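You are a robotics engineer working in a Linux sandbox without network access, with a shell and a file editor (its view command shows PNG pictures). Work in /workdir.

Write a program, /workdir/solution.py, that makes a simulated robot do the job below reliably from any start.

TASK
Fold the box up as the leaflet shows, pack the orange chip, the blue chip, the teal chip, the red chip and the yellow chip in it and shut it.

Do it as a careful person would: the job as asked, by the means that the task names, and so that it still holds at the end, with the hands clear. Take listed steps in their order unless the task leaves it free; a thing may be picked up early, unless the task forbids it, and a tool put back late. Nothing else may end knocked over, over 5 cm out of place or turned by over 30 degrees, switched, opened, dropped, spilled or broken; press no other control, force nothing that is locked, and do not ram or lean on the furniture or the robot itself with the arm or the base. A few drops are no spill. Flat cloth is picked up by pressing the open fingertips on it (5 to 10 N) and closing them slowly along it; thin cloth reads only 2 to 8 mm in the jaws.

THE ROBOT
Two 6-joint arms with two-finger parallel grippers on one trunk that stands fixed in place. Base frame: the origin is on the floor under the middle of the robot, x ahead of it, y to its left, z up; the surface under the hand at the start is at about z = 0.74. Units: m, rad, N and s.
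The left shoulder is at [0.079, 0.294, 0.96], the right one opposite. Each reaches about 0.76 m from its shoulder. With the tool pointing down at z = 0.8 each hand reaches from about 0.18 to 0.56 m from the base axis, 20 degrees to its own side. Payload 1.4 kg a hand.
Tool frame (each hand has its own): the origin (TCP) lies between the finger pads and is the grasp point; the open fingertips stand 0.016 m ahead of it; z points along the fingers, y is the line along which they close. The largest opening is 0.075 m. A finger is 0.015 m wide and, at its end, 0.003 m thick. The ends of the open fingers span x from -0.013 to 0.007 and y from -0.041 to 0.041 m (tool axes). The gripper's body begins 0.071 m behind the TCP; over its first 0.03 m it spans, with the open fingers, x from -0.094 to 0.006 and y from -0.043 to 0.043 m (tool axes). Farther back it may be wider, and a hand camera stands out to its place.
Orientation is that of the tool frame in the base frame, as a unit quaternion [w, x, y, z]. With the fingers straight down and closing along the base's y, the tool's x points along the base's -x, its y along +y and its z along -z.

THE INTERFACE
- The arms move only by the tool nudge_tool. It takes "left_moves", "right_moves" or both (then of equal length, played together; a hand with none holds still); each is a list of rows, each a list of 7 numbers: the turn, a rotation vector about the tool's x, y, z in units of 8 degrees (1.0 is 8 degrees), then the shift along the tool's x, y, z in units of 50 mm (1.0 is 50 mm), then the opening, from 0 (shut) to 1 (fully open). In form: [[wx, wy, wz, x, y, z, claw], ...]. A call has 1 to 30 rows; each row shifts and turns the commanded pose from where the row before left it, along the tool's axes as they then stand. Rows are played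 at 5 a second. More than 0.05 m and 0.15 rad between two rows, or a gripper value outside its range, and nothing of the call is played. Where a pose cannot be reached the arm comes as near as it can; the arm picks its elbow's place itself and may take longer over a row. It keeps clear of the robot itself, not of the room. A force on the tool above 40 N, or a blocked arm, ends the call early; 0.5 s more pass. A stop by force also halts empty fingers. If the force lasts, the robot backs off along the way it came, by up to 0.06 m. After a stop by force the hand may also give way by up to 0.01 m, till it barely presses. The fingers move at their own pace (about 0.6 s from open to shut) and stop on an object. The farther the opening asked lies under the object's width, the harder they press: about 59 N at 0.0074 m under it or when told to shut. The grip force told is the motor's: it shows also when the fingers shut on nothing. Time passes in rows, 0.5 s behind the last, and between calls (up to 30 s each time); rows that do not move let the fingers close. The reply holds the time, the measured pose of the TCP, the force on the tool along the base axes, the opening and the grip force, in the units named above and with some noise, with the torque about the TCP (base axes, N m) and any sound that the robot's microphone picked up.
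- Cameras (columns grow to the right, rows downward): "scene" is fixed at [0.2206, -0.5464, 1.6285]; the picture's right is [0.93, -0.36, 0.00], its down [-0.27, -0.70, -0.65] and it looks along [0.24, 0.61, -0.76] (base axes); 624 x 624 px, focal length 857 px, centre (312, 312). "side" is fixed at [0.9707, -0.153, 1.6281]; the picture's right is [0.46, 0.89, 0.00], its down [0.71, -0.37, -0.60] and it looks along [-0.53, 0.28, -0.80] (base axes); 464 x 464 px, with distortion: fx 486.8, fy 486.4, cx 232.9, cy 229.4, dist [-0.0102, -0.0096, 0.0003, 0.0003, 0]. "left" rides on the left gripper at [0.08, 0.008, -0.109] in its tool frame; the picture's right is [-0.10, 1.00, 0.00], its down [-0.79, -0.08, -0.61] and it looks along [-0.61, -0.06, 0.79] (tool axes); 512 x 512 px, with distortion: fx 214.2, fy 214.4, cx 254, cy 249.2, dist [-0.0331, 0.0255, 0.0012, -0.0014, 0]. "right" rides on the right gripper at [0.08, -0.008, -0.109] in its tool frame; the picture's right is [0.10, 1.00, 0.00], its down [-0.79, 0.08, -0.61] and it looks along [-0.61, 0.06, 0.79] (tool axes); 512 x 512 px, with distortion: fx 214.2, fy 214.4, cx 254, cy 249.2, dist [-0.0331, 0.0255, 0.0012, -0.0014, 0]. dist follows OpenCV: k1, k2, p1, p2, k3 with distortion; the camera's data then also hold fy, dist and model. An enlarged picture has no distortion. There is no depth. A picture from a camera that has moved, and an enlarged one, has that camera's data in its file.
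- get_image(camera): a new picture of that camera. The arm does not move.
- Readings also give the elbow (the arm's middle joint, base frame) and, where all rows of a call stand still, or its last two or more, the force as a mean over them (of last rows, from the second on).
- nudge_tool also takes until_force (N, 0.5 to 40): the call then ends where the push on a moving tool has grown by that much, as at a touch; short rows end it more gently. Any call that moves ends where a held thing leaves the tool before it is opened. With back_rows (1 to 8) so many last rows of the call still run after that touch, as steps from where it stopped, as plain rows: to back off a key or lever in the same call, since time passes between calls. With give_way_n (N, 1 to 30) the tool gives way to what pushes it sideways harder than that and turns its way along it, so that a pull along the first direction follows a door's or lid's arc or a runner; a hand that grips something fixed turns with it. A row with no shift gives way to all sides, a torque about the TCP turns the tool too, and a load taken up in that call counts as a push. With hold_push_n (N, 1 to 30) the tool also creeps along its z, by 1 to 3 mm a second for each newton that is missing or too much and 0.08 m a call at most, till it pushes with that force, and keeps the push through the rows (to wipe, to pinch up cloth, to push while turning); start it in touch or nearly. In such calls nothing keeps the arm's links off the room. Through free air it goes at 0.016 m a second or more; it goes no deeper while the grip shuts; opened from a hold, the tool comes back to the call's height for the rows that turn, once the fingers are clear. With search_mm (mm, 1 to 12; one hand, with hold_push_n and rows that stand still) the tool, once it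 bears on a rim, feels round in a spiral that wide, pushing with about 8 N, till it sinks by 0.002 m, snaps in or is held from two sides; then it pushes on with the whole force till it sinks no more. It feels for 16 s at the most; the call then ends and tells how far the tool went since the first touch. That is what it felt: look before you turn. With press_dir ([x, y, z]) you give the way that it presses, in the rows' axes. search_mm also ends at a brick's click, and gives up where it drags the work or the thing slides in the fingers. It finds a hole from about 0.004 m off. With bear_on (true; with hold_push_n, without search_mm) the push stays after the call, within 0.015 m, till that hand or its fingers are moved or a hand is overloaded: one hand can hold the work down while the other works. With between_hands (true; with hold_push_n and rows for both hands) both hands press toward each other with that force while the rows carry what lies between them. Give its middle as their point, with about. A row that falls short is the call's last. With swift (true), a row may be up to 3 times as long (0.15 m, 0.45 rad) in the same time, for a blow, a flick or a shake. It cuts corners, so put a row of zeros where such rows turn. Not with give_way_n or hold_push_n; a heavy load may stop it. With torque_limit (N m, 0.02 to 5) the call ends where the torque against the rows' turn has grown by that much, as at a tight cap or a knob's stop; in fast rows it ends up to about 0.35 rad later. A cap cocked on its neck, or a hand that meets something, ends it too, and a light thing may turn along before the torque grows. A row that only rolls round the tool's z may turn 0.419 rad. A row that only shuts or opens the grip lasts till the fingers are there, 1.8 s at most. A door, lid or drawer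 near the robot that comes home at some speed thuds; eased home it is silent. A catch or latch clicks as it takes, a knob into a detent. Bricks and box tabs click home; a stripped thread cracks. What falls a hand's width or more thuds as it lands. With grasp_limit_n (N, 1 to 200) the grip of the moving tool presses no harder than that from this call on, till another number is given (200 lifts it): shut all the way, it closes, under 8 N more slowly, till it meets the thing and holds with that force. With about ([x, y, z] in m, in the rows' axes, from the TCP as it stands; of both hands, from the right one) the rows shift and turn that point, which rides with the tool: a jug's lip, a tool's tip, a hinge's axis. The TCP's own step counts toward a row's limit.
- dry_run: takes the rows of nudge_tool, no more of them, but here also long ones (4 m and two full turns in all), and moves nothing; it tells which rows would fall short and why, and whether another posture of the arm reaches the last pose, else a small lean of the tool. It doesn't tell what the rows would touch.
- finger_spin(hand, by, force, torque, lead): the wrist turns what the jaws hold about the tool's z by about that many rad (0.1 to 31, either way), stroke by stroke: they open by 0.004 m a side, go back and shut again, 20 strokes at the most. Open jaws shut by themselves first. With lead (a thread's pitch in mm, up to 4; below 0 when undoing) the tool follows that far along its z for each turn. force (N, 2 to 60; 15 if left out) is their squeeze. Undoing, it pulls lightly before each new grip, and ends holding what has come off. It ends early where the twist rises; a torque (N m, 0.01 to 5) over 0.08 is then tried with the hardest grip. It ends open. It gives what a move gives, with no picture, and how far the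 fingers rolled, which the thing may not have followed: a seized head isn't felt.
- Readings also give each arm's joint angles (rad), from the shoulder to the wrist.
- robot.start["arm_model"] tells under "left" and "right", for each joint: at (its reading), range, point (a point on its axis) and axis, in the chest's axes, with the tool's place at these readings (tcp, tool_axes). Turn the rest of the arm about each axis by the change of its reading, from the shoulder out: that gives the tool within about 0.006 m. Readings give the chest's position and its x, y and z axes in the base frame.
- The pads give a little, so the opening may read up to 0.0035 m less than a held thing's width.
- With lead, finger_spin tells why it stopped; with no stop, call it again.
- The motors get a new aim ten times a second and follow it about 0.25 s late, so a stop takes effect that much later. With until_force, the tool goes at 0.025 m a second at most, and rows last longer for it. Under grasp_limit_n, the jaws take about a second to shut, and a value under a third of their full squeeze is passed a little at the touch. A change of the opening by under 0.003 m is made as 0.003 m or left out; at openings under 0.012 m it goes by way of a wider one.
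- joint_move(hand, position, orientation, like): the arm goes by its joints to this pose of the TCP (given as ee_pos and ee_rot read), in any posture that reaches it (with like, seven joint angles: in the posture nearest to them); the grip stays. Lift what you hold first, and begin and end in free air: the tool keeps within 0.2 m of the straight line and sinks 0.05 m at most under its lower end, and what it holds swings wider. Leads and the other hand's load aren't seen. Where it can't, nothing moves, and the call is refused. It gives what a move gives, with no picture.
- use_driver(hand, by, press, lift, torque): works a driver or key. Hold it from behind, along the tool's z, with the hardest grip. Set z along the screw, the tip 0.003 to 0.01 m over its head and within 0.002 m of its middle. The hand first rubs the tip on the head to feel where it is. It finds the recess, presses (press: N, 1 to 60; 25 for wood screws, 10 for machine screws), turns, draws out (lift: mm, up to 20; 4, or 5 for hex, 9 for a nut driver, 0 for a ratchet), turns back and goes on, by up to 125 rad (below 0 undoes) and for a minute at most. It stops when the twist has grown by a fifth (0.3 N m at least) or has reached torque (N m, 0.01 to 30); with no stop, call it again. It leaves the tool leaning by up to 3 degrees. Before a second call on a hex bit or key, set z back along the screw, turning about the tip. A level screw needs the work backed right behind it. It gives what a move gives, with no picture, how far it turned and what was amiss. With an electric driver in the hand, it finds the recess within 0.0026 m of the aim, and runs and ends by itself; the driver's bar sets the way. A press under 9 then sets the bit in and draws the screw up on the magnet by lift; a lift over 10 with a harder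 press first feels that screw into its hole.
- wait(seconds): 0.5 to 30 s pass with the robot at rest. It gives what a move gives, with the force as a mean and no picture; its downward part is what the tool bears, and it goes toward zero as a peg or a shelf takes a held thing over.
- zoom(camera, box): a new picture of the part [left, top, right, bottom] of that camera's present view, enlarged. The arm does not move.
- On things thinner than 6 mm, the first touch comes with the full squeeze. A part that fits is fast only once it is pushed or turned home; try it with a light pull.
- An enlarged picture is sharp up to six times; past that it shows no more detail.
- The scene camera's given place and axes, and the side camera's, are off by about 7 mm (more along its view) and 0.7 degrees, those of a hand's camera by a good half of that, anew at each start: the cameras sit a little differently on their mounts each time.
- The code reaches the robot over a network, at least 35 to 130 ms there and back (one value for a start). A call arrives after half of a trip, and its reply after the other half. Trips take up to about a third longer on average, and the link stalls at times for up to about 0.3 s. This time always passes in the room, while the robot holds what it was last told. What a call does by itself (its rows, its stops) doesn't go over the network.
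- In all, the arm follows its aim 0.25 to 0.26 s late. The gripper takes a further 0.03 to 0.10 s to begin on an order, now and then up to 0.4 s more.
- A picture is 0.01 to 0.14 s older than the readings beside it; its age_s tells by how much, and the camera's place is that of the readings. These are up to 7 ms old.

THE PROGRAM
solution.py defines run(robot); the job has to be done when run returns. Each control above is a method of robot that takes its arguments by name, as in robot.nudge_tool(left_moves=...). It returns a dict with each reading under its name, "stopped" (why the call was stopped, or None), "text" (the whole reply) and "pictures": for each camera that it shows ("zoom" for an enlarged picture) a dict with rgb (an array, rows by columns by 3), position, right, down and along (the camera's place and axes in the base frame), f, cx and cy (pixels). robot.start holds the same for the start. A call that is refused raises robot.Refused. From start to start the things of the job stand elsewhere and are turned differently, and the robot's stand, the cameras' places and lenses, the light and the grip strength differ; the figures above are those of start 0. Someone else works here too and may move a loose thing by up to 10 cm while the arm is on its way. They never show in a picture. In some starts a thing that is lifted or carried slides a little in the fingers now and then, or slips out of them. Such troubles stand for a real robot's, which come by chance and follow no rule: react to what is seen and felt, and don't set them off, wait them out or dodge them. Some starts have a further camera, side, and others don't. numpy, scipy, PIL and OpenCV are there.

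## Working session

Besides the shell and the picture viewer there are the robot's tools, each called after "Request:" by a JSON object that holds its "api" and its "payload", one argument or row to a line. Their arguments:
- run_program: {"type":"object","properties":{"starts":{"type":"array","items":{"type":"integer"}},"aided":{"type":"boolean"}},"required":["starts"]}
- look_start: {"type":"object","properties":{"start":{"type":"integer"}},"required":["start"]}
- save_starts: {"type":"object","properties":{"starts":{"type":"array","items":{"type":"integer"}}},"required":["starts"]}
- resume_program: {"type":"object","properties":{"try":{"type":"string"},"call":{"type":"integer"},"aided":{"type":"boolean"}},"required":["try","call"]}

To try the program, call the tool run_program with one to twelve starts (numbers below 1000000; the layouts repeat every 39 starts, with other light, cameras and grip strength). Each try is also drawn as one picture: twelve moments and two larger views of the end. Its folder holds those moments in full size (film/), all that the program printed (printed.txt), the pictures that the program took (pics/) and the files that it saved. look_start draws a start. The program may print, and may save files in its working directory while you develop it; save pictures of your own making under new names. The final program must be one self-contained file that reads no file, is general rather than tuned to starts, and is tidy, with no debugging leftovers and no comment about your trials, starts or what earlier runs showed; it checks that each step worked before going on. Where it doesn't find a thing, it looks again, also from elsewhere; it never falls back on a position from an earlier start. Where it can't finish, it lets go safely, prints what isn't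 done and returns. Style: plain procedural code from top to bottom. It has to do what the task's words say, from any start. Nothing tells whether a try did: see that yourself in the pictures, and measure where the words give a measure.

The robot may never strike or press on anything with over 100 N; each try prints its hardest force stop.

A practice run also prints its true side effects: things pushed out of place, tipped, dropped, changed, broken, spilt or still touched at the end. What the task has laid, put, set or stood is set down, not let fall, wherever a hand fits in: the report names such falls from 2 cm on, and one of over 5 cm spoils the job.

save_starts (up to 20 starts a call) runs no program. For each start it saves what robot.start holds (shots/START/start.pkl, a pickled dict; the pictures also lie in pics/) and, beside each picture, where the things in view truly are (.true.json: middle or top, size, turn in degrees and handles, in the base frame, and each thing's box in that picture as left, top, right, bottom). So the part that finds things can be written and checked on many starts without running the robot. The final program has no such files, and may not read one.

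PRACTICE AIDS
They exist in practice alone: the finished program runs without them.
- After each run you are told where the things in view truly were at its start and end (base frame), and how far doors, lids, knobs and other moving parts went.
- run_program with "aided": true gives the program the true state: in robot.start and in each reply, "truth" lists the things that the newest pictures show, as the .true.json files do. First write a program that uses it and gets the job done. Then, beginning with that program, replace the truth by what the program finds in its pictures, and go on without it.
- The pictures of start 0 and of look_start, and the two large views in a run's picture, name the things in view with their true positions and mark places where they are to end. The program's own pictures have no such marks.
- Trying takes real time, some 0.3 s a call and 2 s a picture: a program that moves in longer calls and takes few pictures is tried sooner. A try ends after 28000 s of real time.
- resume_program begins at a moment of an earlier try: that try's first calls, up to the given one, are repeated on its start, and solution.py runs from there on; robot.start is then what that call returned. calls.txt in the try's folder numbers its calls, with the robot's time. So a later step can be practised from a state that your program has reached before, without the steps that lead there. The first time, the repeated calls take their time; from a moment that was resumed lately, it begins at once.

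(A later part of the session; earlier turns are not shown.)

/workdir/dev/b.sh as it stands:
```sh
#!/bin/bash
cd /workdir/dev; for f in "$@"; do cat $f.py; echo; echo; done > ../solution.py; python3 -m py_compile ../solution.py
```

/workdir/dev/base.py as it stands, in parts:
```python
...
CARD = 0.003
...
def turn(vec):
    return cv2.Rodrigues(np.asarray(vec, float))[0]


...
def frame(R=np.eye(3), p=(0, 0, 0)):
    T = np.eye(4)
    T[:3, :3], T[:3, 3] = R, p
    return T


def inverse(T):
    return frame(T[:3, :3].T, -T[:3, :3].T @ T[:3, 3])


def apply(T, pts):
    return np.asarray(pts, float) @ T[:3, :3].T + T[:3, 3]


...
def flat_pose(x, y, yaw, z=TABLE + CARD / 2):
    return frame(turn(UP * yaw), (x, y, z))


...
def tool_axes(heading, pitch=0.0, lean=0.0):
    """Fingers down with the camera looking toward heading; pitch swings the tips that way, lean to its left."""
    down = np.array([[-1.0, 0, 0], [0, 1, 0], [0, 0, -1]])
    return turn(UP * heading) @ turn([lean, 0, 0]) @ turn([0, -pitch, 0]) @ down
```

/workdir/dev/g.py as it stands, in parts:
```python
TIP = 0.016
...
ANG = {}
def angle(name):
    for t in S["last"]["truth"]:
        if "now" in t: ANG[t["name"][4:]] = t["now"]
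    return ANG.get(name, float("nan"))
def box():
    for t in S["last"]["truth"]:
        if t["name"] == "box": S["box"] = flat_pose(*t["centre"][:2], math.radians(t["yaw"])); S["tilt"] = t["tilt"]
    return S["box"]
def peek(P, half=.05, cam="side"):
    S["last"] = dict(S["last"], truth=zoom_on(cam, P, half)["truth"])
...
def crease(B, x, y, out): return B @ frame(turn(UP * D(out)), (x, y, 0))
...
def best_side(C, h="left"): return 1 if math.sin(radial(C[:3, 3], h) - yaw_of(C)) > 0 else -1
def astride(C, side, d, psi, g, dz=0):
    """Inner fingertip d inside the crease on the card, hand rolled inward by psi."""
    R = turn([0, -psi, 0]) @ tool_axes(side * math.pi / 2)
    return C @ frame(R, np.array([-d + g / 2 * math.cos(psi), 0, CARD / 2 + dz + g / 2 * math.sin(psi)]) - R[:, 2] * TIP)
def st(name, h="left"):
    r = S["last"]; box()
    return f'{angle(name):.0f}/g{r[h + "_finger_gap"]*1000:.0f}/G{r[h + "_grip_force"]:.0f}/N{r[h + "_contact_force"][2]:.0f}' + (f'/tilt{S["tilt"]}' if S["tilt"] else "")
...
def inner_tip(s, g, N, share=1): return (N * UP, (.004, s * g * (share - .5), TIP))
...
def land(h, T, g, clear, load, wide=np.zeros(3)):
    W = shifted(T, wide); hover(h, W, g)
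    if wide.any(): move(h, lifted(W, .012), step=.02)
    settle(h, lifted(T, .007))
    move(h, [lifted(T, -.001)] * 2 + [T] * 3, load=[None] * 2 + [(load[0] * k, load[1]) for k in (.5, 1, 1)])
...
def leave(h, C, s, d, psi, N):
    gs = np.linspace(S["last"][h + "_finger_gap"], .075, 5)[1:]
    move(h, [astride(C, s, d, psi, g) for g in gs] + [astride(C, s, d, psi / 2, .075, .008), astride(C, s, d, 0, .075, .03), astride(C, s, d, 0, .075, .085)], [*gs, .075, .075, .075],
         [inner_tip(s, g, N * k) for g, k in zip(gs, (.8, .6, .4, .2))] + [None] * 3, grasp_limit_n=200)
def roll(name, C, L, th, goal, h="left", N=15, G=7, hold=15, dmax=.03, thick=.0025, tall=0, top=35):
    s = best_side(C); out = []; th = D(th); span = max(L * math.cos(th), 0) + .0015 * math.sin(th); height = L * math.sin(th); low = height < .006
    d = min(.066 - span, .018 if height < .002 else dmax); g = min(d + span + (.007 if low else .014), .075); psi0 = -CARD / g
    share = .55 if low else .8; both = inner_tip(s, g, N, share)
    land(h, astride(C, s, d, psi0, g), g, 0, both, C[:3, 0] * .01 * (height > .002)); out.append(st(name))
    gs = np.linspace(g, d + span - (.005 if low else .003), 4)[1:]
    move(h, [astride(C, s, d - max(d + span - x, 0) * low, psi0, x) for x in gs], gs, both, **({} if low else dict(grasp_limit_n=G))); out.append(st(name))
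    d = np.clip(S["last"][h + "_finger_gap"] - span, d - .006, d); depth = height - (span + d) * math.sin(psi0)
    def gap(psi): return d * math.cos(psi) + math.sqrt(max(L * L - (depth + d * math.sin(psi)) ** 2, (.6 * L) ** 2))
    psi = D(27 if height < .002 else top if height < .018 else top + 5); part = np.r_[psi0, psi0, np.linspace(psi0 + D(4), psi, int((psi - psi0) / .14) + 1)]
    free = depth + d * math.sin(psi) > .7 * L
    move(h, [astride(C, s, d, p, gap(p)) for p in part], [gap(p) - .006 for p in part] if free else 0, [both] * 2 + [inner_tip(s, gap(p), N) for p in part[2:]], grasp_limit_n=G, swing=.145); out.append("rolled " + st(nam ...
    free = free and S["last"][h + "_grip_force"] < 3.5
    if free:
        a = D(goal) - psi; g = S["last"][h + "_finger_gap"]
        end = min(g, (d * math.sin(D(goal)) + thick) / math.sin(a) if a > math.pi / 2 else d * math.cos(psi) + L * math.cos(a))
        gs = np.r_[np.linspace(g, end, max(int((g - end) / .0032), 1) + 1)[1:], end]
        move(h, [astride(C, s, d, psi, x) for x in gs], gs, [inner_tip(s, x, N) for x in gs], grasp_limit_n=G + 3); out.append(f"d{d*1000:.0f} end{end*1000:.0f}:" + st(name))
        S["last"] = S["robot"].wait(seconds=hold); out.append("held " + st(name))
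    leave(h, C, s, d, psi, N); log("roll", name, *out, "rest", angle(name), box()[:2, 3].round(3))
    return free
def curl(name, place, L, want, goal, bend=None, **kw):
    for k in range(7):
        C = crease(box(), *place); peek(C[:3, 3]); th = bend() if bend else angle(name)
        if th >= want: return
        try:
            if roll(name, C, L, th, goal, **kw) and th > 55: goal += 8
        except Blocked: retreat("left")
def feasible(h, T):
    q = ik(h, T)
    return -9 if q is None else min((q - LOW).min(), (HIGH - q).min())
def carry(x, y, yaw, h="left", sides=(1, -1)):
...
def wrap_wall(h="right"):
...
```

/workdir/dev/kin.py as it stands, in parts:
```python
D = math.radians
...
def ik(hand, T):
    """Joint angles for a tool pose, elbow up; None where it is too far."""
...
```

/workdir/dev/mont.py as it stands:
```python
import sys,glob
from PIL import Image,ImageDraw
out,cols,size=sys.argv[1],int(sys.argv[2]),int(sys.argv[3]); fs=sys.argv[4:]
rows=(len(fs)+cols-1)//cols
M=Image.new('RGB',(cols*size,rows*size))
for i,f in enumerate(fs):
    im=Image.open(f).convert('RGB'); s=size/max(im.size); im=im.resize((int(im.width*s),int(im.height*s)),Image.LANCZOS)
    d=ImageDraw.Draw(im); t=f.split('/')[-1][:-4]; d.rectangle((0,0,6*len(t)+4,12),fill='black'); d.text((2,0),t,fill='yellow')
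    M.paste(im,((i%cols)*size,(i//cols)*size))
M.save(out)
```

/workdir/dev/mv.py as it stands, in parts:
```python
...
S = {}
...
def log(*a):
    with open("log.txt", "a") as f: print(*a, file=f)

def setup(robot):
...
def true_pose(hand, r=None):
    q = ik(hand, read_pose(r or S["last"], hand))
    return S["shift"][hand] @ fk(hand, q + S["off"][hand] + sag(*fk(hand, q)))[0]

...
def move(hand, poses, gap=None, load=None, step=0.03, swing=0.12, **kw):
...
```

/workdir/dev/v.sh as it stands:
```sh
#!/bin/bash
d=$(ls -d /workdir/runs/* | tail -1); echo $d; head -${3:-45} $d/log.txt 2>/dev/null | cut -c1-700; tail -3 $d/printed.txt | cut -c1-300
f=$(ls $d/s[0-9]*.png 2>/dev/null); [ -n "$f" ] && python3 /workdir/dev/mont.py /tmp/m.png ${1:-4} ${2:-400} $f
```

```bash
cd /workdir; ls runs | tail -5; ls runs/040_start12 runs/040_start12/film | head -50; cat runs/041_start12/log.txt; cat dev/see.py; cat dev/mv0.py dev/e1.py dev/mkcal.py
```

```text
037_start12
038_start12
039_start12
040_start12
041_start12
runs/040_start12:
calls.txt
film
film.png
log.txt
pics
printed.txt
solution.py

runs/040_start12/film:
00_0s.png
01_28s.png
02_51s.png
03_88s.png
04_124s.png
05_159s.png
06_194s.png
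07_252s.png
08_303s.png
09_374s.png
10_443s.png
11_530s.png
1/g73/G0/N23 e[1.9 1.2 4 ][-0 0 0.]
70 1/g70/G0/N22 e[2.5 1.7 4.5][-0 0 0.] [4.5, -1.7, 22.1] [0.388 0.281]
66 1/g69/G15/N22 e[ 1.2 -0.4 4.1][-0 -0 0.] [0.2, -2.8, 22.5] [0.388 0.281]
63 1/g66/G17/N22 e[1.3 0.3 4.2][-0 -0 0.] [-0.2, -2.2, 21.9] [0.388 0.281]
0 3/g67/G5/N22 e[ 1.5 -1.1 3.8][ 0 -0 -0.] [0.388 0.281]
3 5/g66/G5/N22 e[ 1.5 -0.1 3.9][-0 -0 -0.] [0.388 0.281]
7 8/g66/G3/N22 e[1.7 0.2 3.7][-0 -0 -0.] [0.388 0.281]
14 13/g65/G3/N23 e[1.6 1.1 3.5][-0 -0 -0.] [0.388 0.281]
1/g65/G0/N22 e[0.8 1.3 4.3][ 0 -0 0.]
62 1/g62/G0/N22 e[-0.5 0.8 3.9][ 0 -0 -0.] [0.4, -0.6, 21.5] [0.388 0.281]
58 1/g60/G12/N21 e[0 0.7 4.5][-0 -0 -0.] [3.4, -3.0, 21.3] [0.388 0.281]
55 1/g59/G20/N21 e[-0.2 1.2 4.1][-0 -0 -0.] [3.3, -1.6, 21.4] [0.388 0.281]
0 2/g59/G5/N22 e[-0.5 -1  3.6][ 0 -1 -0.] [0.388 0.281]
3 4/g59/G5/N22 e[-0.4 -0.3 3.7][ 0 -0 -0.] [0.388 0.281]
7 7/g58/G4/N21 e[-0.3 0.5 3.5][ 0 -0 -0.] [0.388 0.281]
14 12/g58/G3/N22 e[0.1 1.5 3 ][ 0 -0 -0.] [0.388 0.281]
def outline_samples(spacing=0.004):
    """Points along the cut edges and creases of every panel: (panel, x, y, outward x, outward y, is a crease)."""
    names, out = list(PANELS), []
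    for k, (name, (parent, point, axis, poly)) in enumerate(PANELS.items()):
        lines = [(point, axis)] if parent else []
        kids = [(p, a, q) for par, p, a, q in PANELS.values() if par == name]
        for ring in [poly] + (SLOTS if name == "base" else []):
            for a, b in zip(ring, np.roll(ring, -1, 0)):
                length = np.linalg.norm(b - a)
                along = (b - a) / length
                n = int(length / spacing + 0.3)
                for t in (np.arange(n) + 0.5) / max(n, 1):
                    p = a + (b - a) * t
                    fold = -1
                    for j, other in enumerate(names):
                        par, pt, ax, q = PANELS[other]
                        if par and (other == name or par == name) and abs(along @ ax[:2]) > 0.99:
                            d = p - pt[:2]
                            if abs(d[0] * ax[1] - d[1] * ax[0]) < 0.0005 and abs(cv2.pointPolygonTest(np.float32(q * 1000), tuple(p * 1000), True)) < 0.6:
                                fold = j
                    out.append((k, *p, along[1], -along[0], fold))
    return np.array(out)


SAMPLES = outline_samples()
NAMES = list(PANELS)
CHAIN = np.zeros((len(NAMES), len(NAMES)), bool)
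for _k, _name in enumerate(NAMES):
    if PANELS[_name][0]:
        CHAIN[_k] = CHAIN[NAMES.index(PANELS[_name][0])]
        CHAIN[_k, _k] = True


def colour_planes(pic):
    """Log brightness and two log colour ratios of a picture."""
    if "planes" not in pic:
        g = np.log(cv2.GaussianBlur(pic["rgb"].astype(np.float32), (0, 0), 0.7) + 8)
        pic["planes"] = np.dstack([g.mean(2), g[..., 2] - g[..., 0], g[..., 1] - g[..., 0]])
    return pic["planes"]


def inside(poly, pts):
    x, y = pts[:, :1], pts[:, 1:2]
    (x0, y0), (x1, y1) = poly.T, np.roll(poly, -1, 0).T
    cross = ((y0 > y) != (y1 > y)) & (x < (x1 - x0) * (y - y0) / (y1 - y0 + 1e-12) + x0)
    return cross.sum(1) % 2 == 1


def sample_grid(img, uv):
    return cv2.remap(img, uv[..., 0].astype(np.float32), uv[..., 1].astype(np.float32), cv2.INTER_LINEAR, borderMode=cv2.BORDER_REPLICATE)


def fit_flat(pic, cam, box, ranges=(28, 20, 14, 9, 6, 4, 3, 2), prior=(0.1, 0.02)):
    """Camera pose that lays the flat blank's outline on the picture."""
    s = SAMPLES[SAMPLES[:, 5] < 0]
    pts = apply(box, np.c_[s[:, 1:3], np.full(len(s), CARD / 2)])
    out = np.c_[s[:, 3:5], np.zeros(len(s))] @ box[:3, :3].T
    probe = s[:, 1:3] + 0.008 * s[:, 3:5]
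    free = ~np.any([inside(p[3], probe) for p in PANELS.values()], 0)
    planes, size, cam0 = colour_planes(pic), pic["rgb"].shape[0], cam
    for reach in ranges:
        c = apply(inverse(cam), pts)
        uv = project(pic, c)
        side = np.cross(UP, out) @ cam[:3, :3]
        t = project(pic, c + 0.001 * side) - uv
        n = np.c_[t[:, 1], -t[:, 0]] / (np.linalg.norm(t, axis=1, keepdims=True) + 1e-9)
        n *= np.sign(np.sum(n * (project(pic, c + 0.001 * out @ cam[:3, :3]) - uv), 1))[:, None]
        ok = (c[:, 2] > 0.03) & (uv.min(1) > 4) & (uv.max(1) < size - 5) & (free | (reach <= 3))
        if ok.sum() < 20:
            return cam, 0, 0
        c, uv, n = c[ok], uv[ok], n[ok]
        w = 3 if reach > 6 else 1
        steps = np.arange(-reach - w, reach + w + 0.1, 0.5)
        prof = sample_grid(planes, uv[:, None] + steps[None, :, None] * n[:, None])
        k = 2 * w
        cum = np.cumsum(prof, 1)
        inner = (cum[:, k:-k] - prof[:, k:-k] - np.concatenate([np.zeros_like(cum[:, :1]), cum[:, :-2 * k - 1]], 1)) / k
        outer = (cum[:, 2 * k:] - cum[:, k:-k]) / k
        d = inner - outer
        level = np.percentile(planes[::4, ::4, 0], 70)
        score = np.clip(d[..., 1], 0, .35) + (0.5 * np.clip(d[..., 0], 0, .6) if reach <= 6 else 0)
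        score = score + 0.02 * (d[..., 1] + d[..., 0])
        score *= inner[..., 0] > level - 0.6
        if reach > 6:
            score *= outer[..., 0] > level - 0.8
        score *= np.exp(-0.5 * (steps[k:-k] / (1.5 * reach)) ** 2)
        best = score.argmax(1)
        off, top = steps[k:-k][best], score.max(1)
        good = top > 0.08
        J = np.stack([np.sum(n * (project(pic, c + 1e-5 * v) - uv), 1) / 1e-5 for v in np.eye(3)], 1)
        J = np.c_[np.cross(J, c), -J]
        x = np.zeros(6)
        e0 = inverse(cam0) @ cam
        e0 = np.r_[turn_of(e0[:3, :3]), e0[:3, 3]]
        P = np.diag(1 / np.repeat(prior, 3) ** 2)
        for scale in (1, 0.6, 0.4, 0.3, 0.25):
            sig = max(scale * reach, 0.6)
            wt = good / (1 + ((off - J @ x) / sig) ** 2) ** 2 / (2 * sig) ** 2
            x = np.linalg.solve(J.T @ (J * wt[:, None]) + P, J.T @ (wt * off) - P @ e0)
        cam = cam @ frame(turn(x[:3]), x[3:])
    hit = good & (abs(off - J @ x) < 1.0)
    return cam, hit.sum(), ok.sum()
import pickle
S = {}
def setup(robot):
    S.update(robot=robot, last=robot.start, aim={h: read_pose(robot.start, h) for h in ("left", "right")},
             claw={h: (robot.start[h+"_finger_gap"]/0.075 if robot.start[h+"_grip_force"]<5 else 0) for h in ("left", "right")}, log=[])
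    for h in S["claw"]: S["claw"][h]=float(np.clip(S["claw"][h],0,1))

def rows_to(a, b, c0, c1, step, swing):
    w = turn_of(a[:3, :3].T @ b[:3, :3])
    n = max(1, math.ceil(np.linalg.norm(b[:3, 3] - a[:3, 3]) / step), math.ceil(np.linalg.norm(w) / swing))
    return [(frame(a[:3, :3] @ turn(w * k / n), a[:3, 3] + (b[:3, 3] - a[:3, 3]) * k / n), c0 + (c1 - c0) * k / n) for k in range(1, n + 1)]

def move(hand, poses, claw=None, step=0.03, swing=0.12, **kw):
    if isinstance(poses, np.ndarray): poses = [poses]
    claws = claw if isinstance(claw, (list, tuple, np.ndarray)) else [S["claw"][hand] if claw is None else claw] * len(poses)
    path, a, c = [], S["aim"][hand], claws[0]
    for b, c1 in zip(poses, claws):
        path += rows_to(a, b, c, c1, step, swing); a, c = b, c1
    for i in range(0, len(path), 30):
        rows, a = [], S["aim"][hand]
        for b, c in path[i:i + 30]:
            d = inverse(a) @ b
            rows.append([*map(float, turn_of(d[:3, :3]) / math.radians(8)), *map(float, d[:3, 3] / 0.05), float(np.clip(c,0,1))]); a = b
        r = S["last"] = S["robot"].nudge_tool(**{hand + "_moves": rows}, **kw)
        S["aim"][hand], S["claw"][hand] = a, float(np.clip(c,0,1))
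        if r["stopped"]:
            S["aim"][hand] = read_pose(r, hand); break
    return r

def snap(cam, tag=""):
    r = S["robot"].get_image(camera=cam)
    S["log"].append(dict(tag=tag, cam=cam, pic=r["pictures"][cam], state={k: v for k, v in S["last"].items() if k != "pictures"}, truth=r.get("truth")))
    return r["pictures"][cam]

def zoom_on(cam, P, half):
    p = S.setdefault("fixed", {}).get(cam) or S["robot"].start["pictures"].get(cam) or S["robot"].get_image(camera=cam)["pictures"][cam]
    S["fixed"][cam] = p
    c = apply(inverse(camera_pose(p)), P); u, v = project(p, c); h = max(p["f"] * half / c[2], 20); n = p["rgb"].shape[0]
    u, v = np.clip([u, v], h, n - h)
    return S["robot"].zoom(camera=cam, box=[int(u - h), int(v - h), int(u + h), int(v + h)])

def dump():
    pickle.dump(dict(log=S["log"], start=S["robot"].start), open("log.pkl", "wb"))

def true_box(r):
    b = [t for t in r["truth"] if t["name"] == "box"][0]
    return flat_pose(*b["centre"][:2], math.radians(b["yaw"]))

def tell(tag, hand="left"):
    r = S["last"]; T = read_pose(r, hand)
    parts = {t["name"][4:].replace("left ","L").replace("right ","R"): t["now"] for t in r.get("truth", []) if "now" in t and abs(t["now"]) > .5}
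    b = [(t["centre"], t["yaw"], t["tilt"]) for t in r.get("truth", []) if t["name"] == "box"]
    print(tag, "t", r["time"], "err", np.round((T[:3, 3] - S["aim"][hand][:3, 3]) * 1000, 1), "z", r[hand+"_ee_pos"][2], "F", r.get(hand + "_mean force", r[hand + "_contact_force"]), "gap", r[hand + "_finger_gap"], r[hand+"_grip_force"], r["stopped"] or "", parts, *b, r.get("sound", ""))
def run(robot):
    setup(robot); B = true_box(robot.start); rng = np.random.default_rng(1); D = math.radians
    move("right", frame(tool_axes(0), (0.3, -0.3, 0.95)))
    for hand in ("left", "right"):
        sh = np.array([0.06, 0.3 if hand == "left" else -0.3])
        for i in range(22):
            for k in range(50):
                p = apply(B, [rng.uniform(-.1, .1), rng.uniform(-.13, .2), rng.uniform(.04, .14)])
                az = math.atan2(*(p[:2] - sh)[::-1])
                T = frame(tool_axes(az + D(rng.uniform(-90, 90)), D(rng.uniform(-30, 35)), D(rng.uniform(-30, 30))), p)
                d = inverse(S["aim"][hand]) @ T
                if np.linalg.norm(p[:2] - sh) > .52: continue
                r = robot.dry_run(**{hand + "_moves": [[*map(float, turn_of(d[:3, :3]) / D(8)), *map(float, d[:3, 3] / .05), 1]]})
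                if "short" not in r["text"]: break
            move(hand, [T, T, T], 1); tell(i, hand); snap(hand)
        move(hand, frame(tool_axes(0), (0.3, sh[1], 0.95)))
    dump()
import sys
for f in 'base mv_old see dbg'.split(): exec(open(f'/workdir/dev/{f}.py').read())
from scipy.optimize import least_squares
run=sys.argv[1]; L=pickle.load(open(f'/workdir/runs/{run}/log.pkl','rb')); st=L['start']; B=true_box(st); S['model']=st['arm_model']
cal=dict(model=st['arm_model'],off={},shift={},mount={},fixed={c:st['pictures'][c] for c in('scene','side')})
for hand in ('left','right'):
    m=st['arm_model'][hand]; M0=inverse(read_pose(st,hand))@camera_pose(st['pictures'][hand]); R=[]
    for e in L['log']:
        if e['cam']!=hand: continue
        c0=camera_pose(e['pic']); c,h,n=fit_flat(e['pic'],c0,B)
        if h>150: q=ik(hand,c0@inverse(M0),e['state'][hand+'_joint angles'])[0]; R.append((q,sag(m,q),c))
    def f(x):
        out=[]
        for q,g,c in R:
            q2=q.copy(); q2[IDX]+=x[:6]+g; T=CHEST@arm_pose(m,q2)[0]
            Tt=B@frame(turn(UP*x[14]),[x[12],x[13],0])@inverse(B)@c@inverse(frame(turn(x[6:9]),x[9:12])@M0)
            out.append(np.r_[np.degrees(turn_of(Tt[:3,:3]@T[:3,:3].T))*3,(Tt[:3,3]-T[:3,3])*1000])
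        return np.r_[np.ravel(out),x[:6]/.05,x[6:9]/.01,x[9:12]/.004,x[12:14]/.01,x[14]/.005]
    s=least_squares(f,np.zeros(15),loss='cauchy'); o=s.fun[:len(R)*6].reshape(-1,6)
    print(hand,'mad deg',np.median(abs(o[:,:3]),0)/3,'mm',np.median(abs(o[:,3:]),0),'off',np.degrees(s.x[:6]),'mnt',np.degrees(s.x[6:9]),s.x[9:12]*1000,s.x[12:]*1000)
    cal['shift'][hand]=inverse(B@frame(turn(UP*s.x[14]),[s.x[12],s.x[13],0])@inverse(B))
    cal['off'][hand]=s.x[:6]; cal['mount'][hand]=frame(turn(s.x[6:9]),s.x[9:12])@M0
pickle.dump(cal,open(f'/workdir/dev/cal{run.split("start")[-1]}.pkl','wb'))
```

View /workdir/start0/pics/000_scene.png

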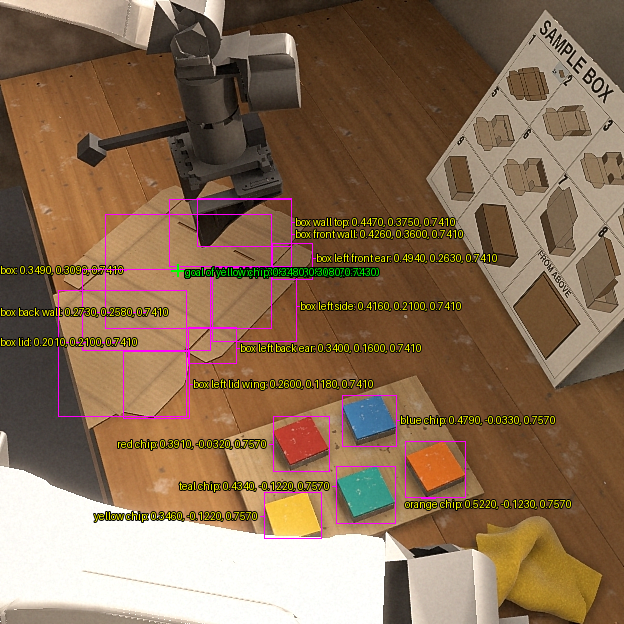

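```bash
cd /workdir/dev; python3 - <<'E'
s=open('g.py').read()
old=s[s.index("    psi = D(27 if height < .002"):s.index("    free = free and S[")]
new='''    psi = D(27 if height < .002 else top if height < .018 else top + 5)
    part = np.r_[psi0, psi0, np.linspace(psi0 + D(4), psi, int((psi - psi0) / .14) + 1)]
    if low:
        move(h, [astride(C, s, d, psi0, gap(psi0))] * 3, 0, both, grasp_limit_n=G); out.append("set " + st(name))
        part = np.r_[psi0, psi0, np.linspace(psi0 + D(2), psi, int((psi - psi0) / .05) + 1)]
    free = depth + d * math.sin(psi) > .7 * L
    move(h, [astride(C, s, d, p, gap(p)) for p in part], [gap(p) - .006 for p in part] if free else 0, [both] * 2 + [inner_tip(s, gap(p), N) for p in part[2:]], grasp_limit_n=G, swing=.145); out.append("rolled " + st(name))
'''
s=s.replace(old,new)
open('g.py','w').write(s)
E
cat > e6.py <<'E'
def run(robot):
    setup(robot); box()
    curl("wall top", (0, -.1142, -90), .0483, 65, 135)
    peek(box()[:3, 3], .15); log(ANG)
E
./b.sh base kin mv g e6
```

```text
(no output)
```

Request:
{"api": "resume_program", "payload": {
  "try": "runs/040_start12",
  "call": 213,
  "aided": true
}}

```text
start 12: the program ran to its end; ended at 546 s after 60 calls; force stops 0; side effects: none; picture: runs/042_start12/film.png
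truly, at the start (base frame, m): box middle [0.392, 0.09, 0.741], turned 3.0 degrees; orange chip middle [0.257, -0.189, 0.757], turned -89.0 degrees; box inside top [0.392, 0.092, 0.743], turned 3.0 degrees; blue chip middle [0.297, -0.281, 0.757], turned -94.0 degrees; teal chip middle [0.345, -0.193, 0.757], turned -92.0 degrees; red chip middle [0.385, -0.284, 0.757], turned -88.0 degrees; yellow chip middle [0.433, -0.196, 0.757], turned -95.0 degrees; chip board middle [0.343, -0.238, 0.744], turned -92.0 degrees; box left front ear middle [0.278, -0.011, 0.741], turned to -0.0 degrees (shut 90.0, open 0.0); box left side middle [0.273, 0.083, 0.741], turned to 0.0 degrees (shut 90.0, open 0.0); box front wall middle [0.397, -0.002, 0.741], turned to -0.0 degrees (shut 90.0, open 0.0); box wall top middle [0.398, -0.028, 0.741], turned to -0.0 degrees (shut 90.0, open 0.0); box inner wall middle [0.4, -0.053, 0.741], turned to 0.0 degrees (shut 90.0, open 0.0); box left back ear middle [0.268, 0.174, 0.741], turned to 0.0 degrees (shut 90.0, open 0.0); yellow cloth middle [0.461, -0.409, 0.757], its own corners [[0.449, -0.427, 0.754], [0.337, -0.405, 0.749], [0.501, -0.349, 0.741], [0.576, -0.455, 0.741]], 28% lying open; box back wall middle [0.386, 0.182, 0.741], turned to -0.0 degrees (shut 90.0, open 0.0)
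truly, at the end (base frame, m): box middle [0.378, 0.312, 0.742], turned 23.0 degrees; orange chip middle [0.257, -0.189, 0.757], turned -89.0 degrees; box inside top [0.377, 0.313, 0.743], turned 23.0 degrees; blue chip middle [0.297, -0.281, 0.757], turned -94.0 degrees; teal chip middle [0.345, -0.193, 0.757], turned -92.0 degrees; red chip middle [0.385, -0.284, 0.757], turned -88.0 degrees; yellow chip middle [0.433, -0.196, 0.757], turned -95.0 degrees; box inner wall middle [0.427, 0.199, 0.769], turned to 1.4 degrees (shut 90.0, open 0.0); box wall top middle [0.424, 0.206, 0.745], turned to 70.9 degrees (shut 90.0, open 0.0); box front wall middle [0.414, 0.227, 0.741], turned to 0.0 degrees (shut 90.0, open 0.0); box left front ear middle [0.335, 0.218, 0.772], turned to 84.5 degrees (shut 90.0, open 0.0); box right front ear middle [0.475, 0.275, 0.77], turned to 77.6 degrees (shut 90.0, open 0.0); box left side middle [0.283, 0.27, 0.763], turned to 71.6 degrees (shut 90.0, open 0.0); box right side middle [0.471, 0.352, 0.764], turned to 76.2 degrees (shut 90.0, open 0.0); chip board middle [0.343, -0.238, 0.744], turned -92.0 degrees; box left back ear middle [0.278, 0.342, 0.771], turned to 85.6 degrees (shut 90.0, open 0.0)
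truly, parts that move: box left front ear turns from 90 (shut) to 0 (open) degrees: -0 at the start, -0 to 85.5 on the way, 84.5 at the end; box left side turns from 90 (shut) to 0 (open) degrees: 0 at the start, 0 to 71.6 on the way, 71.6 at the end; box front wall turns from 90 (shut) to 0 (open) degrees: -0 at the start, -0.1 to 0.1 on the way, 0 at the end; box wall top turns from 90 (shut) to 0 (open) degrees: -0 at the start, -0 to 122.7 on the way, 70.9 at the end; box inner wall turns from 90 (shut) to 0 (open) degrees: 0 at the start, -1.3 to 13.9 on the way, 1.4 at the end; box left back ear turns from 90 (shut) to 0 (open) degrees: 0 at the start, 0 to 86.6 on the way, 85.6 at the end; box back wall turns from 90 (shut) to 0 (open) degrees: -0 at the start, -0 to -0 on the way, -0 at the end; box right front ear turns from 90 (shut) to 0 (open) degrees: 77.5 at the start, 65.5 to 78.5 on the way, 77.6 at the end
```

```bash
cd /workdir/dev; ./v.sh
```

```text
/workdir/runs/042_start12
roll wall top 1/g73/G0/N23 1/g65/G20/N24 set 1/g65/G6/N23 rolled 29/g61/G4/N22 rest 7.9 [0.389 0.28 ]
roll wall top 8/g75/G0/N15 8/g66/G17/N19 rolled 13/g43/G0/N8 rest 13.3 [0.383 0.295]
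roll wall top 13/g74/G0/N19 14/g66/G18/N23 rolled 45/g49/G4/N10 rest 19.8 [0.378 0.309]
roll wall top 20/g75/G0/N16 20/g63/G10/N16 rolled 59/g52/G4/N13 rest 25.2 [0.376 0.314]
roll wall top 25/g75/G0/N20 26/g65/G11/N19 rolled 74/g49/G4/N16 rest 34.2 [0.377 0.313]
roll wall top 34/g75/G0/N19 36/g64/G3/N20 rolled 97/g39/G0/N18 d23 end19:123/g17/G1/N15 held 122/g19/G0/N14 rest 70.9 [0.378 0.312]
{'left front ear': 84.5, 'front wall': 0.0, 'wall top': 70.9, 'left side': 71.6, 'inner wall': 1.4, 'right front ear': 77.6, 'left back ear': 85.6, 'right side': 76.2, 'back wall': -0.0, 'right back ear': 84.1}
```

```bash
cd /workdir/dev; cat > e6.py <<'E'
def run(robot):
    setup(robot); box(); h = "left"; L = .0483; N = 16; d = .018; name = "wall top"; G = 7
    C = crease(box(), 0, -.1142, -90); peek(C[:3, 3]); s = best_side(C); g = d + L + .007; psi0 = -CARD / g; both = inner_tip(s, g, N, .55)
    def rep(tag):
        Ci = inverse(C); t = apply(Ci @ true_pose(h), (0, s * S["last"][h + "_finger_gap"] / 2, TIP)) * 1000
        return f'{tag}:{st(name)}/F{(Ci[:3, :3] @ S["last"][h + "_contact_force"])[0]:.0f}/tip{t[0]:.0f},{t[2]:.0f}/b{apply(Ci @ box(), (0, -.1142, 0))[0] * 1000:.0f}'
    land(h, astride(C, s, d, psi0, g), g, 0, both)
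    gs = np.linspace(g, d + L - .005, 4)[1:]
    move(h, [astride(C, s, d - max(d + L - x, 0), psi0, x) for x in gs], gs, both)
    for k, top in enumerate((27, 35, 35, 35)):
        g = S["last"][h + "_finger_gap"]
        for i in range(2): move(h, [astride(C, s, d, psi0, g)] * 3, 0, both, grasp_limit_n=G); g = S["last"][h + "_finger_gap"]
        out = [rep("set")]; a = psi0
        for b in np.radians(np.linspace(0, top, 5)[1:]):
            move(h, [astride(C, s, d, p, g) for p in np.linspace(a, b, 4)[1:]], 0, inner_tip(s, g, N), grasp_limit_n=G); a = b; g = S["last"][h + "_finger_gap"]; out.append(rep(round(math.degrees(b))))
        S["last"] = robot.wait(seconds=3)
        gs = np.linspace(g, .075, 6)[1:]
        move(h, [astride(C, s, d, p, x) for p, x in zip(np.linspace(a, a * .6, 5), gs)] + [astride(C, s, d, p, .075) for p in np.linspace(a * .5, psi0, 4)], [*gs] + [.075] * 4, [inner_tip(s, .075, N)] * 8 + [both]); out.append(rep("back"))
        log(*out)
    leave(h, C, s, d, psi0, N)
E
./b.sh base kin mv g e6
```

```text
(no output)
```

Request:
{"api": "resume_program", "payload": {
  "try": "runs/040_start12",
  "call": 213,
  "aided": true
}}

```text
start 12: the program ran to its end; ended at 534 s after 41 calls; force stops 0; side effects: none; picture: runs/043_start12/film.png
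truly, at the start (base frame, m): box middle [0.392, 0.09, 0.741], turned 3.0 degrees; orange chip middle [0.257, -0.189, 0.757], turned -89.0 degrees; box inside top [0.392, 0.092, 0.743], turned 3.0 degrees; blue chip middle [0.297, -0.281, 0.757], turned -94.0 degrees; teal chip middle [0.345, -0.193, 0.757], turned -92.0 degrees; red chip middle [0.385, -0.284, 0.757], turned -88.0 degrees; yellow chip middle [0.433, -0.196, 0.757], turned -95.0 degrees; chip board middle [0.343, -0.238, 0.744], turned -92.0 degrees; box left front ear middle [0.278, -0.011, 0.741], turned to -0.0 degrees (shut 90.0, open 0.0); box left side middle [0.273, 0.083, 0.741], turned to 0.0 degrees (shut 90.0, open 0.0); box front wall middle [0.397, -0.002, 0.741], turned to -0.0 degrees (shut 90.0, open 0.0); box wall top middle [0.398, -0.028, 0.741], turned to -0.0 degrees (shut 90.0, open 0.0); box inner wall middle [0.4, -0.053, 0.741], turned to 0.0 degrees (shut 90.0, open 0.0); box left back ear middle [0.268, 0.174, 0.741], turned to 0.0 degrees (shut 90.0, open 0.0); yellow cloth middle [0.461, -0.409, 0.757], its own corners [[0.449, -0.427, 0.754], [0.337, -0.405, 0.749], [0.501, -0.349, 0.741], [0.576, -0.455, 0.741]], 28% lying open; box back wall middle [0.386, 0.182, 0.741], turned to -0.0 degrees (shut 90.0, open 0.0)
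truly, at the end (base frame, m): box middle [0.384, 0.292, 0.742], turned 22.0 degrees; orange chip middle [0.257, -0.189, 0.757], turned -89.0 degrees; box inside top [0.384, 0.293, 0.743], turned 22.0 degrees; blue chip middle [0.297, -0.281, 0.757], turned -94.0 degrees; teal chip middle [0.345, -0.193, 0.757], turned -92.0 degrees; red chip middle [0.385, -0.284, 0.757], turned -88.0 degrees; yellow chip middle [0.433, -0.196, 0.757], turned -95.0 degrees; box inner wall middle [0.438, 0.161, 0.75], turned to -0.3 degrees (shut 90.0, open 0.0); box wall top middle [0.429, 0.183, 0.743], turned to 17.6 degrees (shut 90.0, open 0.0); box front wall middle [0.419, 0.207, 0.742], turned to -0.4 degrees (shut 90.0, open 0.0); box right front ear middle [0.484, 0.25, 0.77], turned to 67.8 degrees (shut 90.0, open 0.0); box left front ear middle [0.339, 0.199, 0.772], turned to 84.7 degrees (shut 90.0, open 0.0); box left side middle [0.288, 0.252, 0.763], turned to 71.6 degrees (shut 90.0, open 0.0); box right side middle [0.478, 0.331, 0.764], turned to 76.2 degrees (shut 90.0, open 0.0); chip board middle [0.343, -0.238, 0.744], turned -92.0 degrees; box left back ear middle [0.285, 0.324, 0.771], turned to 85.8 degrees (shut 90.0, open 0.0)
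truly, parts that move: box left front ear turns from 90 (shut) to 0 (open) degrees: -0 at the start, -0 to 85.5 on the way, 84.7 at the end; box left side turns from 90 (shut) to 0 (open) degrees: 0 at the start, 0 to 71.6 on the way, 71.6 at the end; box front wall turns from 90 (shut) to 0 (open) degrees: -0 at the start, -2.2 to -0 on the way, -0.4 at the end; box wall top turns from 90 (shut) to 0 (open) degrees: -0 at the start, -0 to 47 on the way, 17.6 at the end; box inner wall turns from 90 (shut) to 0 (open) degrees: 0 at the start, -1.2 to 13.9 on the way, -0.3 at the end; box left back ear turns from 90 (shut) to 0 (open) degrees: 0 at the start, 0 to 86.6 on the way, 85.8 at the end; box back wall turns from 90 (shut) to 0 (open) degrees: -0 at the start, -0 to -0 on the way, -0 at the end; box right front ear turns from 90 (shut) to 0 (open) degrees: 77.5 at the start, 67.8 to 77.5 on the way, 67.8 at the end
```

```bash
cd /workdir/dev; ./v.sh
```

```text
/workdir/runs/043_start12
set:1/g65/G6/N23/F6/tip-17,-3/b1 7:8/g64/G3/N24/F2/tip-16,-3/b1 14:13/g63/G4/N24/F3/tip-16,-3/b1 20:20/g62/G4/N24/F1/tip-17,-2/b1 27:6/g49/G0/N16/F-3/tip-14,-1/b2 back:6/g74/G0/N24/F5/tip-6,-4/b11
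set:7/g63/G5/N23/F6/tip-7,-3/b11 9:16/g63/G4/N21/F4/tip-6,-2/b11 18:23/g61/G3/N18/F3/tip-6,-1/b11 26:31/g59/G5/N14/F7/tip-7,-1/b11 35:41/g58/G3/N14/F6/tip-9,-1/b9 back:19/g74/G0/N25/F4/tip-9,-4/b8
set:20/g61/G5/N24/F5/tip-9,-3/b8 9:30/g59/G5/N21/F4/tip-8,-2/b8 18:38/g57/G3/N19/F3/tip-8,-2/b8 26:46/g52/G4/N14/F5/tip-7,-1/b5 35:47/g43/G11/N14/F5/tip-9,0/b-9 back:15/g74/G0/N23/F4/tip-10,-3/b-11
set:14/g46/G6/N24/F6/tip-11,-4/b-10 9:22/g46/G5/N23/F3/tip-11,-3/b-10 18:29/g46/G5/N20/F2/tip-11,-2/b-10 26:36/g46/G3/N18/F2/tip-11,-2/b-10 35:43/g46/G4/N14/F4/tip-12,-1/b-10 back:18/g74/G0/N24/F5/tip-10,-3/b-10
```

```bash
cd /workdir/dev; python3 - <<'E'
s=open('g.py').read()
old=s[s.index("def roll(name"):s.index("def curl(name")]
new='''def roll(name, C, L, th, goal, h="left", N=15, G=8, hold=15, dmax=.03, thick=.0025, top=35, more=.8):
    s = best_side(C); out = []; th = D(th); span = max(L * math.cos(th), 0) + .0015 * math.sin(th); height = L * math.sin(th); low = height < .008
    d = min(.066 - span, .018 if height < .002 else dmax); g = min(d + span + (.007 if low else .014), .075); psi0 = -CARD / g
    share = .55 if low else .8; both = inner_tip(s, g, N, share)
    def firm(psi): return N * (1 + more * math.sin(psi))
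    land(h, astride(C, s, d, psi0, g), g, 0, both, C[:3, 0] * .01 * (height > .002)); out.append(st(name))
    gs = np.linspace(g, d + span - (.005 if low else .003), 4)[1:]
    move(h, [astride(C, s, d - max(d + span - x, 0) * low, psi0, x) for x in gs], gs, both, **({} if low else dict(grasp_limit_n=G))); out.append(st(name))
    d = np.clip(S["last"][h + "_finger_gap"] - span, d - .006, d); depth = height - (span + d) * math.sin(psi0)
    def gap(psi): return d * math.cos(psi) + math.sqrt(max(L * L - (depth + d * math.sin(psi)) ** 2, (.6 * L) ** 2))
    psi = D(24 if height < .002 else top if height < .018 else top + 5)
    free = depth + d * math.sin(psi) > .7 * L
    if th < D(45): move(h, [astride(C, s, d, psi0, gap(psi0))] * 3, 0, both, grasp_limit_n=G); out.append("set " + st(name))
    part = np.r_[psi0, np.linspace(psi0 + D(2), psi, int((psi - psi0) / .07) + 1)]
    move(h, [astride(C, s, d, p, gap(p)) for p in part], [gap(p) - .006 for p in part] if free else 0, [both] + [inner_tip(s, gap(p), firm(p)) for p in part[1:]], grasp_limit_n=G, swing=.145); out.append(f"rolled {gap(psi) * 1000:.0f} " + st(name))
    free = free and S["last"][h + "_grip_force"] < 3.5 and S["last"][h + "_finger_gap"] > gap(psi) - .01; N = firm(psi)
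    if free:
        a = D(goal) - psi; g = S["last"][h + "_finger_gap"]
        end = min(g, (d * math.sin(D(goal)) + thick) / math.sin(a) if a > math.pi / 2 else d * math.cos(psi) + L * math.cos(a))
        gs = np.r_[np.linspace(g, end, max(int((g - end) / .0032), 1) + 1)[1:], end]
        move(h, [astride(C, s, d, psi, x) for x in gs], gs, [inner_tip(s, x, N) for x in gs], grasp_limit_n=G + 3); out.append(f"d{d*1000:.0f} end{end*1000:.0f}:" + st(name))
        S["last"] = S["robot"].wait(seconds=hold); out.append("held " + st(name))
    leave(h, C, s, d, psi, N); log("roll", name, *out, "rest", angle(name), box()[:2, 3].round(3))
    return free
'''
s=s.replace(old,new)
open('g.py','w').write(s)
E
cat > e6.py <<'E'
def run(robot):
    setup(robot); box()
    curl("wall top", (0, -.1142, -90), .0483, 65, 135)
    peek(box()[:3, 3], .15); log(ANG)
E
./b.sh base kin mv g e6
```

```text
(no output)
```

Request:
{"api": "resume_program", "payload": {
  "try": "runs/040_start12",
  "call": 213,
  "aided": true
}}

```text
start 12: the program ran to its end; ended at 550 s after 55 calls; force stops 0; side effects: none; picture: runs/044_start12/film.png
truly, at the start (base frame, m): box middle [0.392, 0.09, 0.741], turned 3.0 degrees; orange chip middle [0.257, -0.189, 0.757], turned -89.0 degrees; box inside top [0.392, 0.092, 0.743], turned 3.0 degrees; blue chip middle [0.297, -0.281, 0.757], turned -94.0 degrees; teal chip middle [0.345, -0.193, 0.757], turned -92.0 degrees; red chip middle [0.385, -0.284, 0.757], turned -88.0 degrees; yellow chip middle [0.433, -0.196, 0.757], turned -95.0 degrees; chip board middle [0.343, -0.238, 0.744], turned -92.0 degrees; box left front ear middle [0.278, -0.011, 0.741], turned to -0.0 degrees (shut 90.0, open 0.0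); box left side middle [0.273, 0.083, 0.741], turned to 0.0 degrees (shut 90.0, open 0.0); box front wall middle [0.397, -0.002, 0.741], turned to -0.0 degrees (shut 90.0, open 0.0); box wall top middle [0.398, -0.028, 0.741], turned to -0.0 degrees (shut 90.0, open 0.0); box inner wall middle [0.4, -0.053, 0.741], turned to 0.0 degrees (shut 90.0, open 0.0); box left back ear middle [0.268, 0.174, 0.741], turned to 0.0 degrees (shut 90.0, open 0.0); yellow cloth middle [0.461, -0.409, 0.757], its own corners [[0.449, -0.427, 0.754], [0.337, -0.405, 0.749], [0.501, -0.349, 0.741], [0.576, -0.455, 0.741]], 28% lying open; box back wall middle [0.386, 0.182, 0.741], turned to -0.0 degrees (shut 90.0, open 0.0)
truly, at the end (base frame, m): box middle [0.389, 0.296, 0.742], turned 22.0 degrees; orange chip middle [0.257, -0.189, 0.757], turned -89.0 degrees; box inside top [0.388, 0.297, 0.743], turned 22.0 degrees; blue chip middle [0.297, -0.281, 0.757], turned -94.0 degrees; teal chip middle [0.345, -0.193, 0.757], turned -92.0 degrees; red chip middle [0.385, -0.284, 0.757], turned -88.0 degrees; yellow chip middle [0.433, -0.196, 0.757], turned -95.0 degrees; box inner wall middle [0.435, 0.181, 0.769], turned to 1.4 degrees (shut 90.0, open 0.0); box wall top middle [0.432, 0.189, 0.745], turned to 70.0 degrees (shut 90.0, open 0.0); box front wall middle [0.423, 0.21, 0.742], turned to -0.0 degrees (shut 90.0, open 0.0); box right front ear middle [0.484, 0.255, 0.768], turned to 74.3 degrees (shut 90.0, open 0.0); box left front ear middle [0.343, 0.204, 0.772], turned to 85.0 degrees (shut 90.0, open 0.0); box right side middle [0.482, 0.333, 0.764], turned to 79.9 degrees (shut 90.0, open 0.0); box left side middle [0.293, 0.257, 0.763], turned to 71.6 degrees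 (shut 90.0, open 0.0); chip board middle [0.343, -0.238, 0.744], turned -92.0 degrees; box left back ear middle [0.29, 0.329, 0.771], turned to 86.0 degrees (shut 90.0, open 0.0)
truly, parts that move: box left front ear turns from 90 (shut) to 0 (open) degrees: -0 at the start, -0 to 85.5 on the way, 85 at the end; box left side turns from 90 (shut) to 0 (open) degrees: 0 at the start, 0 to 71.6 on the way, 71.6 at the end; box front wall turns from 90 (shut) to 0 (open) degrees: -0 at the start, -0.2 to -0 on the way, -0 at the end; box wall top turns from 90 (shut) to 0 (open) degrees: -0 at the start, -0 to 118.7 on the way, 70 at the end; box inner wall turns from 90 (shut) to 0 (open) degrees: 0 at the start, -1.4 to 14.5 on the way, 1.4 at the end; box left back ear turns from 90 (shut) to 0 (open) degrees: 0 at the start, 0 to 86.6 on the way, 86 at the end; box back wall turns from 90 (shut) to 0 (open) degrees: -0 at the start, -0 to -0 on the way, -0 at the end; box right front ear turns from 90 (shut) to 0 (open) degrees: 77.5 at the start, 69.5 to 77.5 on the way, 74.3 at the end
```

```bash
cd /workdir/dev; ./v.sh
```

```text
/workdir/runs/044_start12
roll wall top 1/g73/G0/N24 1/g65/G21/N23 set 1/g65/G11/N22 rolled 62 25/g61/G7/N27 rest 5.9 [0.389 0.28 ]
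roll wall top 6/g74/G0/N18 6/g64/G14/N17 set 7/g60/G14/N18 rolled 58 35/g49/G5/N15 rest 11.3 [0.39  0.289]
roll wall top 11/g75/G0/N21 12/g65/G13/N21 set 12/g62/G12/N21 rolled 57 45/g50/G6/N17 rest 18.1 [0.389 0.294]
roll wall top 18/g75/G0/N17 18/g66/G9/N19 set 18/g66/G9/N18 rolled 55 57/g52/G6/N22 rest 24.9 [0.389 0.295]
roll wall top 25/g75/G0/N16 26/g65/G10/N18 set 26/g65/G10/N16 rolled 48 83/g42/G0/N21 d20 end17:117/g15/G0/N20 held 119/g15/G0/N19 rest 70.0 [0.389 0.296]
{'left front ear': 85.0, 'front wall': -0.0, 'wall top': 70.0, 'left side': 71.6, 'inner wall': 1.4, 'right front ear': 74.3, 'left back ear': 86.0, 'right side': 79.9, 'back wall': -0.0, 'right back ear': 84.5}
```

```bash
cd /workdir/dev; tail -2 ../runs/044_start12/calls.txt | cut -c1-200; cat > /tmp/f.py <<'E'
for f in 'base kin mv g'.split(): exec(open(f'/workdir/dev/{f}.py').read())
def pair(O, I): v = np.array(O) - I; return (*O, math.degrees(math.atan2(v[1], v[0])), np.linalg.norm(v))
keys=[(.075,.007,-25,.075),(.037,.029,-25,.075),(-.001,.03,-36,.075),pair((-.001,.026),(-.036,.045)),pair((.001,.0145),(-.0216,.0168)),(.0015,.012,0,.012)]
for tilt in (20,30,40):
  for yaw in (10,25,40):
    row=[]
    for (x,y) in ((.33,.22),(.33,.25),(.37,.22),(.37,.25),(.37,.28)):
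        B=flat_pose(x,y,D(yaw)); C=crease(B,0,-.069,-90); s=best_side(C,'right')
        def pose(x, z, psi, g):
            R = turn([0, -D(psi), 0]) @ tool_axes(s * math.pi / 2, D(tilt))
            return C @ frame(R, np.array([x - g / 2 * math.cos(D(psi)), 0, z - g / 2 * math.sin(D(psi))]) - R @ (.005, 0, TIP))
        f=[feasible('right',pose(*k)) for k in keys]; q=ik('right',pose(*keys[-1]))
        row.append(f"{min(f):5.2f}/{q[2] if q is not None else 0:.2f}")
    print(tilt,yaw,*row)
E
python3 /tmp/f.py
```

```text
267 550.0 s zoom
268 550.2 s zoom
20 10  0.63/0.86 -9.00/0.00  0.39/0.51 -9.00/0.00 -9.00/0.00
20 25  0.66/0.80 -9.00/0.00 -9.00/0.00 -9.00/0.00 -9.00/0.00
20 40  0.50/0.62 -9.00/0.00 -9.00/0.00 -9.00/0.00 -9.00/0.00
30 10  0.90/1.16  0.75/0.88  0.84/0.99  0.50/0.62 -9.00/0.00
30 25  1.02/1.19  0.81/0.93  0.89/1.01  0.55/0.67 -9.00/0.00
30 40  0.99/1.15  0.76/0.88  0.81/0.93  0.42/0.54 -9.00/0.00
40 10  0.95/1.37  0.94/1.14  0.99/1.25  0.89/1.01  0.51/0.63
40 25  1.11/1.46  1.02/1.26  1.05/1.33  0.94/1.11  0.70/0.82
40 40  1.11/1.46  1.01/1.27  1.03/1.31  0.93/1.10  0.70/0.82
```

```bash
cd /workdir/dev; sed -i 's/N=15, G=8, hold/N=15, G=7.9, hold/' g.py; cat > e6.py <<'E'
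def run(robot):
    setup(robot); box()
    carry(.345, .235, 22)
    wrap_wall()
    peek(box()[:3, 3], .15); log(ANG)
E
./b.sh base kin mv g e6
```

```text
(no output)
```

Request:
{"api": "resume_program", "payload": {
  "try": "runs/044_start12",
  "call": 268,
  "aided": true
}}

```text
start 12: the program ran to its end; ended at 603 s after 42 calls; force stops 0; side effects: none; picture: runs/045_start12/film.png
truly, at the start (base frame, m): box middle [0.392, 0.09, 0.741], turned 3.0 degrees; orange chip middle [0.257, -0.189, 0.757], turned -89.0 degrees; box inside top [0.392, 0.092, 0.743], turned 3.0 degrees; blue chip middle [0.297, -0.281, 0.757], turned -94.0 degrees; teal chip middle [0.345, -0.193, 0.757], turned -92.0 degrees; red chip middle [0.385, -0.284, 0.757], turned -88.0 degrees; yellow chip middle [0.433, -0.196, 0.757], turned -95.0 degrees; chip board middle [0.343, -0.238, 0.744], turned -92.0 degrees; box left front ear middle [0.278, -0.011, 0.741], turned to -0.0 degrees (shut 90.0, open 0.0); box left side middle [0.273, 0.083, 0.741], turned to 0.0 degrees (shut 90.0, open 0.0); box front wall middle [0.397, -0.002, 0.741], turned to -0.0 degrees (shut 90.0, open 0.0); box wall top middle [0.398, -0.028, 0.741], turned to -0.0 degrees (shut 90.0, open 0.0); box inner wall middle [0.4, -0.053, 0.741], turned to 0.0 degrees (shut 90.0, open 0.0); box left back ear middle [0.268, 0.174, 0.741], turned to 0.0 degrees (shut 90.0, open 0.0); yellow cloth middle [0.461, -0.409, 0.757], its own corners [[0.449, -0.427, 0.754], [0.337, -0.405, 0.749], [0.501, -0.349, 0.741], [0.576, -0.455, 0.741]], 28% lying open; box back wall middle [0.386, 0.182, 0.741], turned to -0.0 degrees (shut 90.0, open 0.0)
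truly, at the end (base frame, m): box middle [0.341, 0.236, 0.741], turned 21.0 degrees; orange chip middle [0.257, -0.189, 0.757], turned -89.0 degrees; box inside top [0.34, 0.238, 0.743], turned 21.0 degrees; blue chip middle [0.297, -0.281, 0.757], turned -94.0 degrees; teal chip middle [0.345, -0.193, 0.757], turned -92.0 degrees; red chip middle [0.385, -0.284, 0.757], turned -88.0 degrees; yellow chip middle [0.433, -0.196, 0.757], turned -95.0 degrees; box inner wall middle [0.384, 0.124, 0.771], turned to 0.6 degrees (shut 90.0, open 0.0); box left front ear middle [0.294, 0.145, 0.772], turned to 85.5 degrees (shut 90.0, open 0.0); box front wall middle [0.374, 0.15, 0.742], turned to 0.8 degrees (shut 90.0, open 0.0); box left back ear middle [0.243, 0.271, 0.771], turned to 86.0 degrees (shut 90.0, open 0.0); box right front ear middle [0.435, 0.195, 0.769], turned to 77.7 degrees (shut 90.0, open 0.0); box wall top middle [0.382, 0.129, 0.746], turned to 77.6 degrees (shut 90.0, open 0.0); box back wall middle [0.308, 0.322, 0.742], turned to 0.0 degrees (shut 90.0, open 0.0); box right back ear middle [0.387, 0.327, 0.768], turned to 84.5 degrees (shut 90.0, open 0.0); box left side middle [0.244, 0.199, 0.763], turned to 71.6 degrees (shut 90.0, open 0.0)
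truly, parts that move: box left front ear turns from 90 (shut) to 0 (open) degrees: -0 at the start, -0 to 85.6 on the way, 85.5 at the end; box left side turns from 90 (shut) to 0 (open) degrees: 0 at the start, 0 to 71.6 on the way, 71.6 at the end; box front wall turns from 90 (shut) to 0 (open) degrees: -0 at the start, -0.2 to 8.7 on the way, 0.8 at the end; box wall top turns from 90 (shut) to 0 (open) degrees: -0 at the start, -0 to 130.8 on the way, 77.6 at the end; box inner wall turns from 90 (shut) to 0 (open) degrees: 0 at the start, -1.4 to 14.5 on the way, 0.6 at the end; box left back ear turns from 90 (shut) to 0 (open) degrees: 0 at the start, 0 to 86.6 on the way, 86 at the end; box back wall turns from 90 (shut) to 0 (open) degrees: -0 at the start, -0.2 to 0.1 on the way, 0 at the end; box right front ear turns from 90 (shut) to 0 (open) degrees: 77.5 at the start, 69.5 to 82.1 on the way, 77.7 at the end
```

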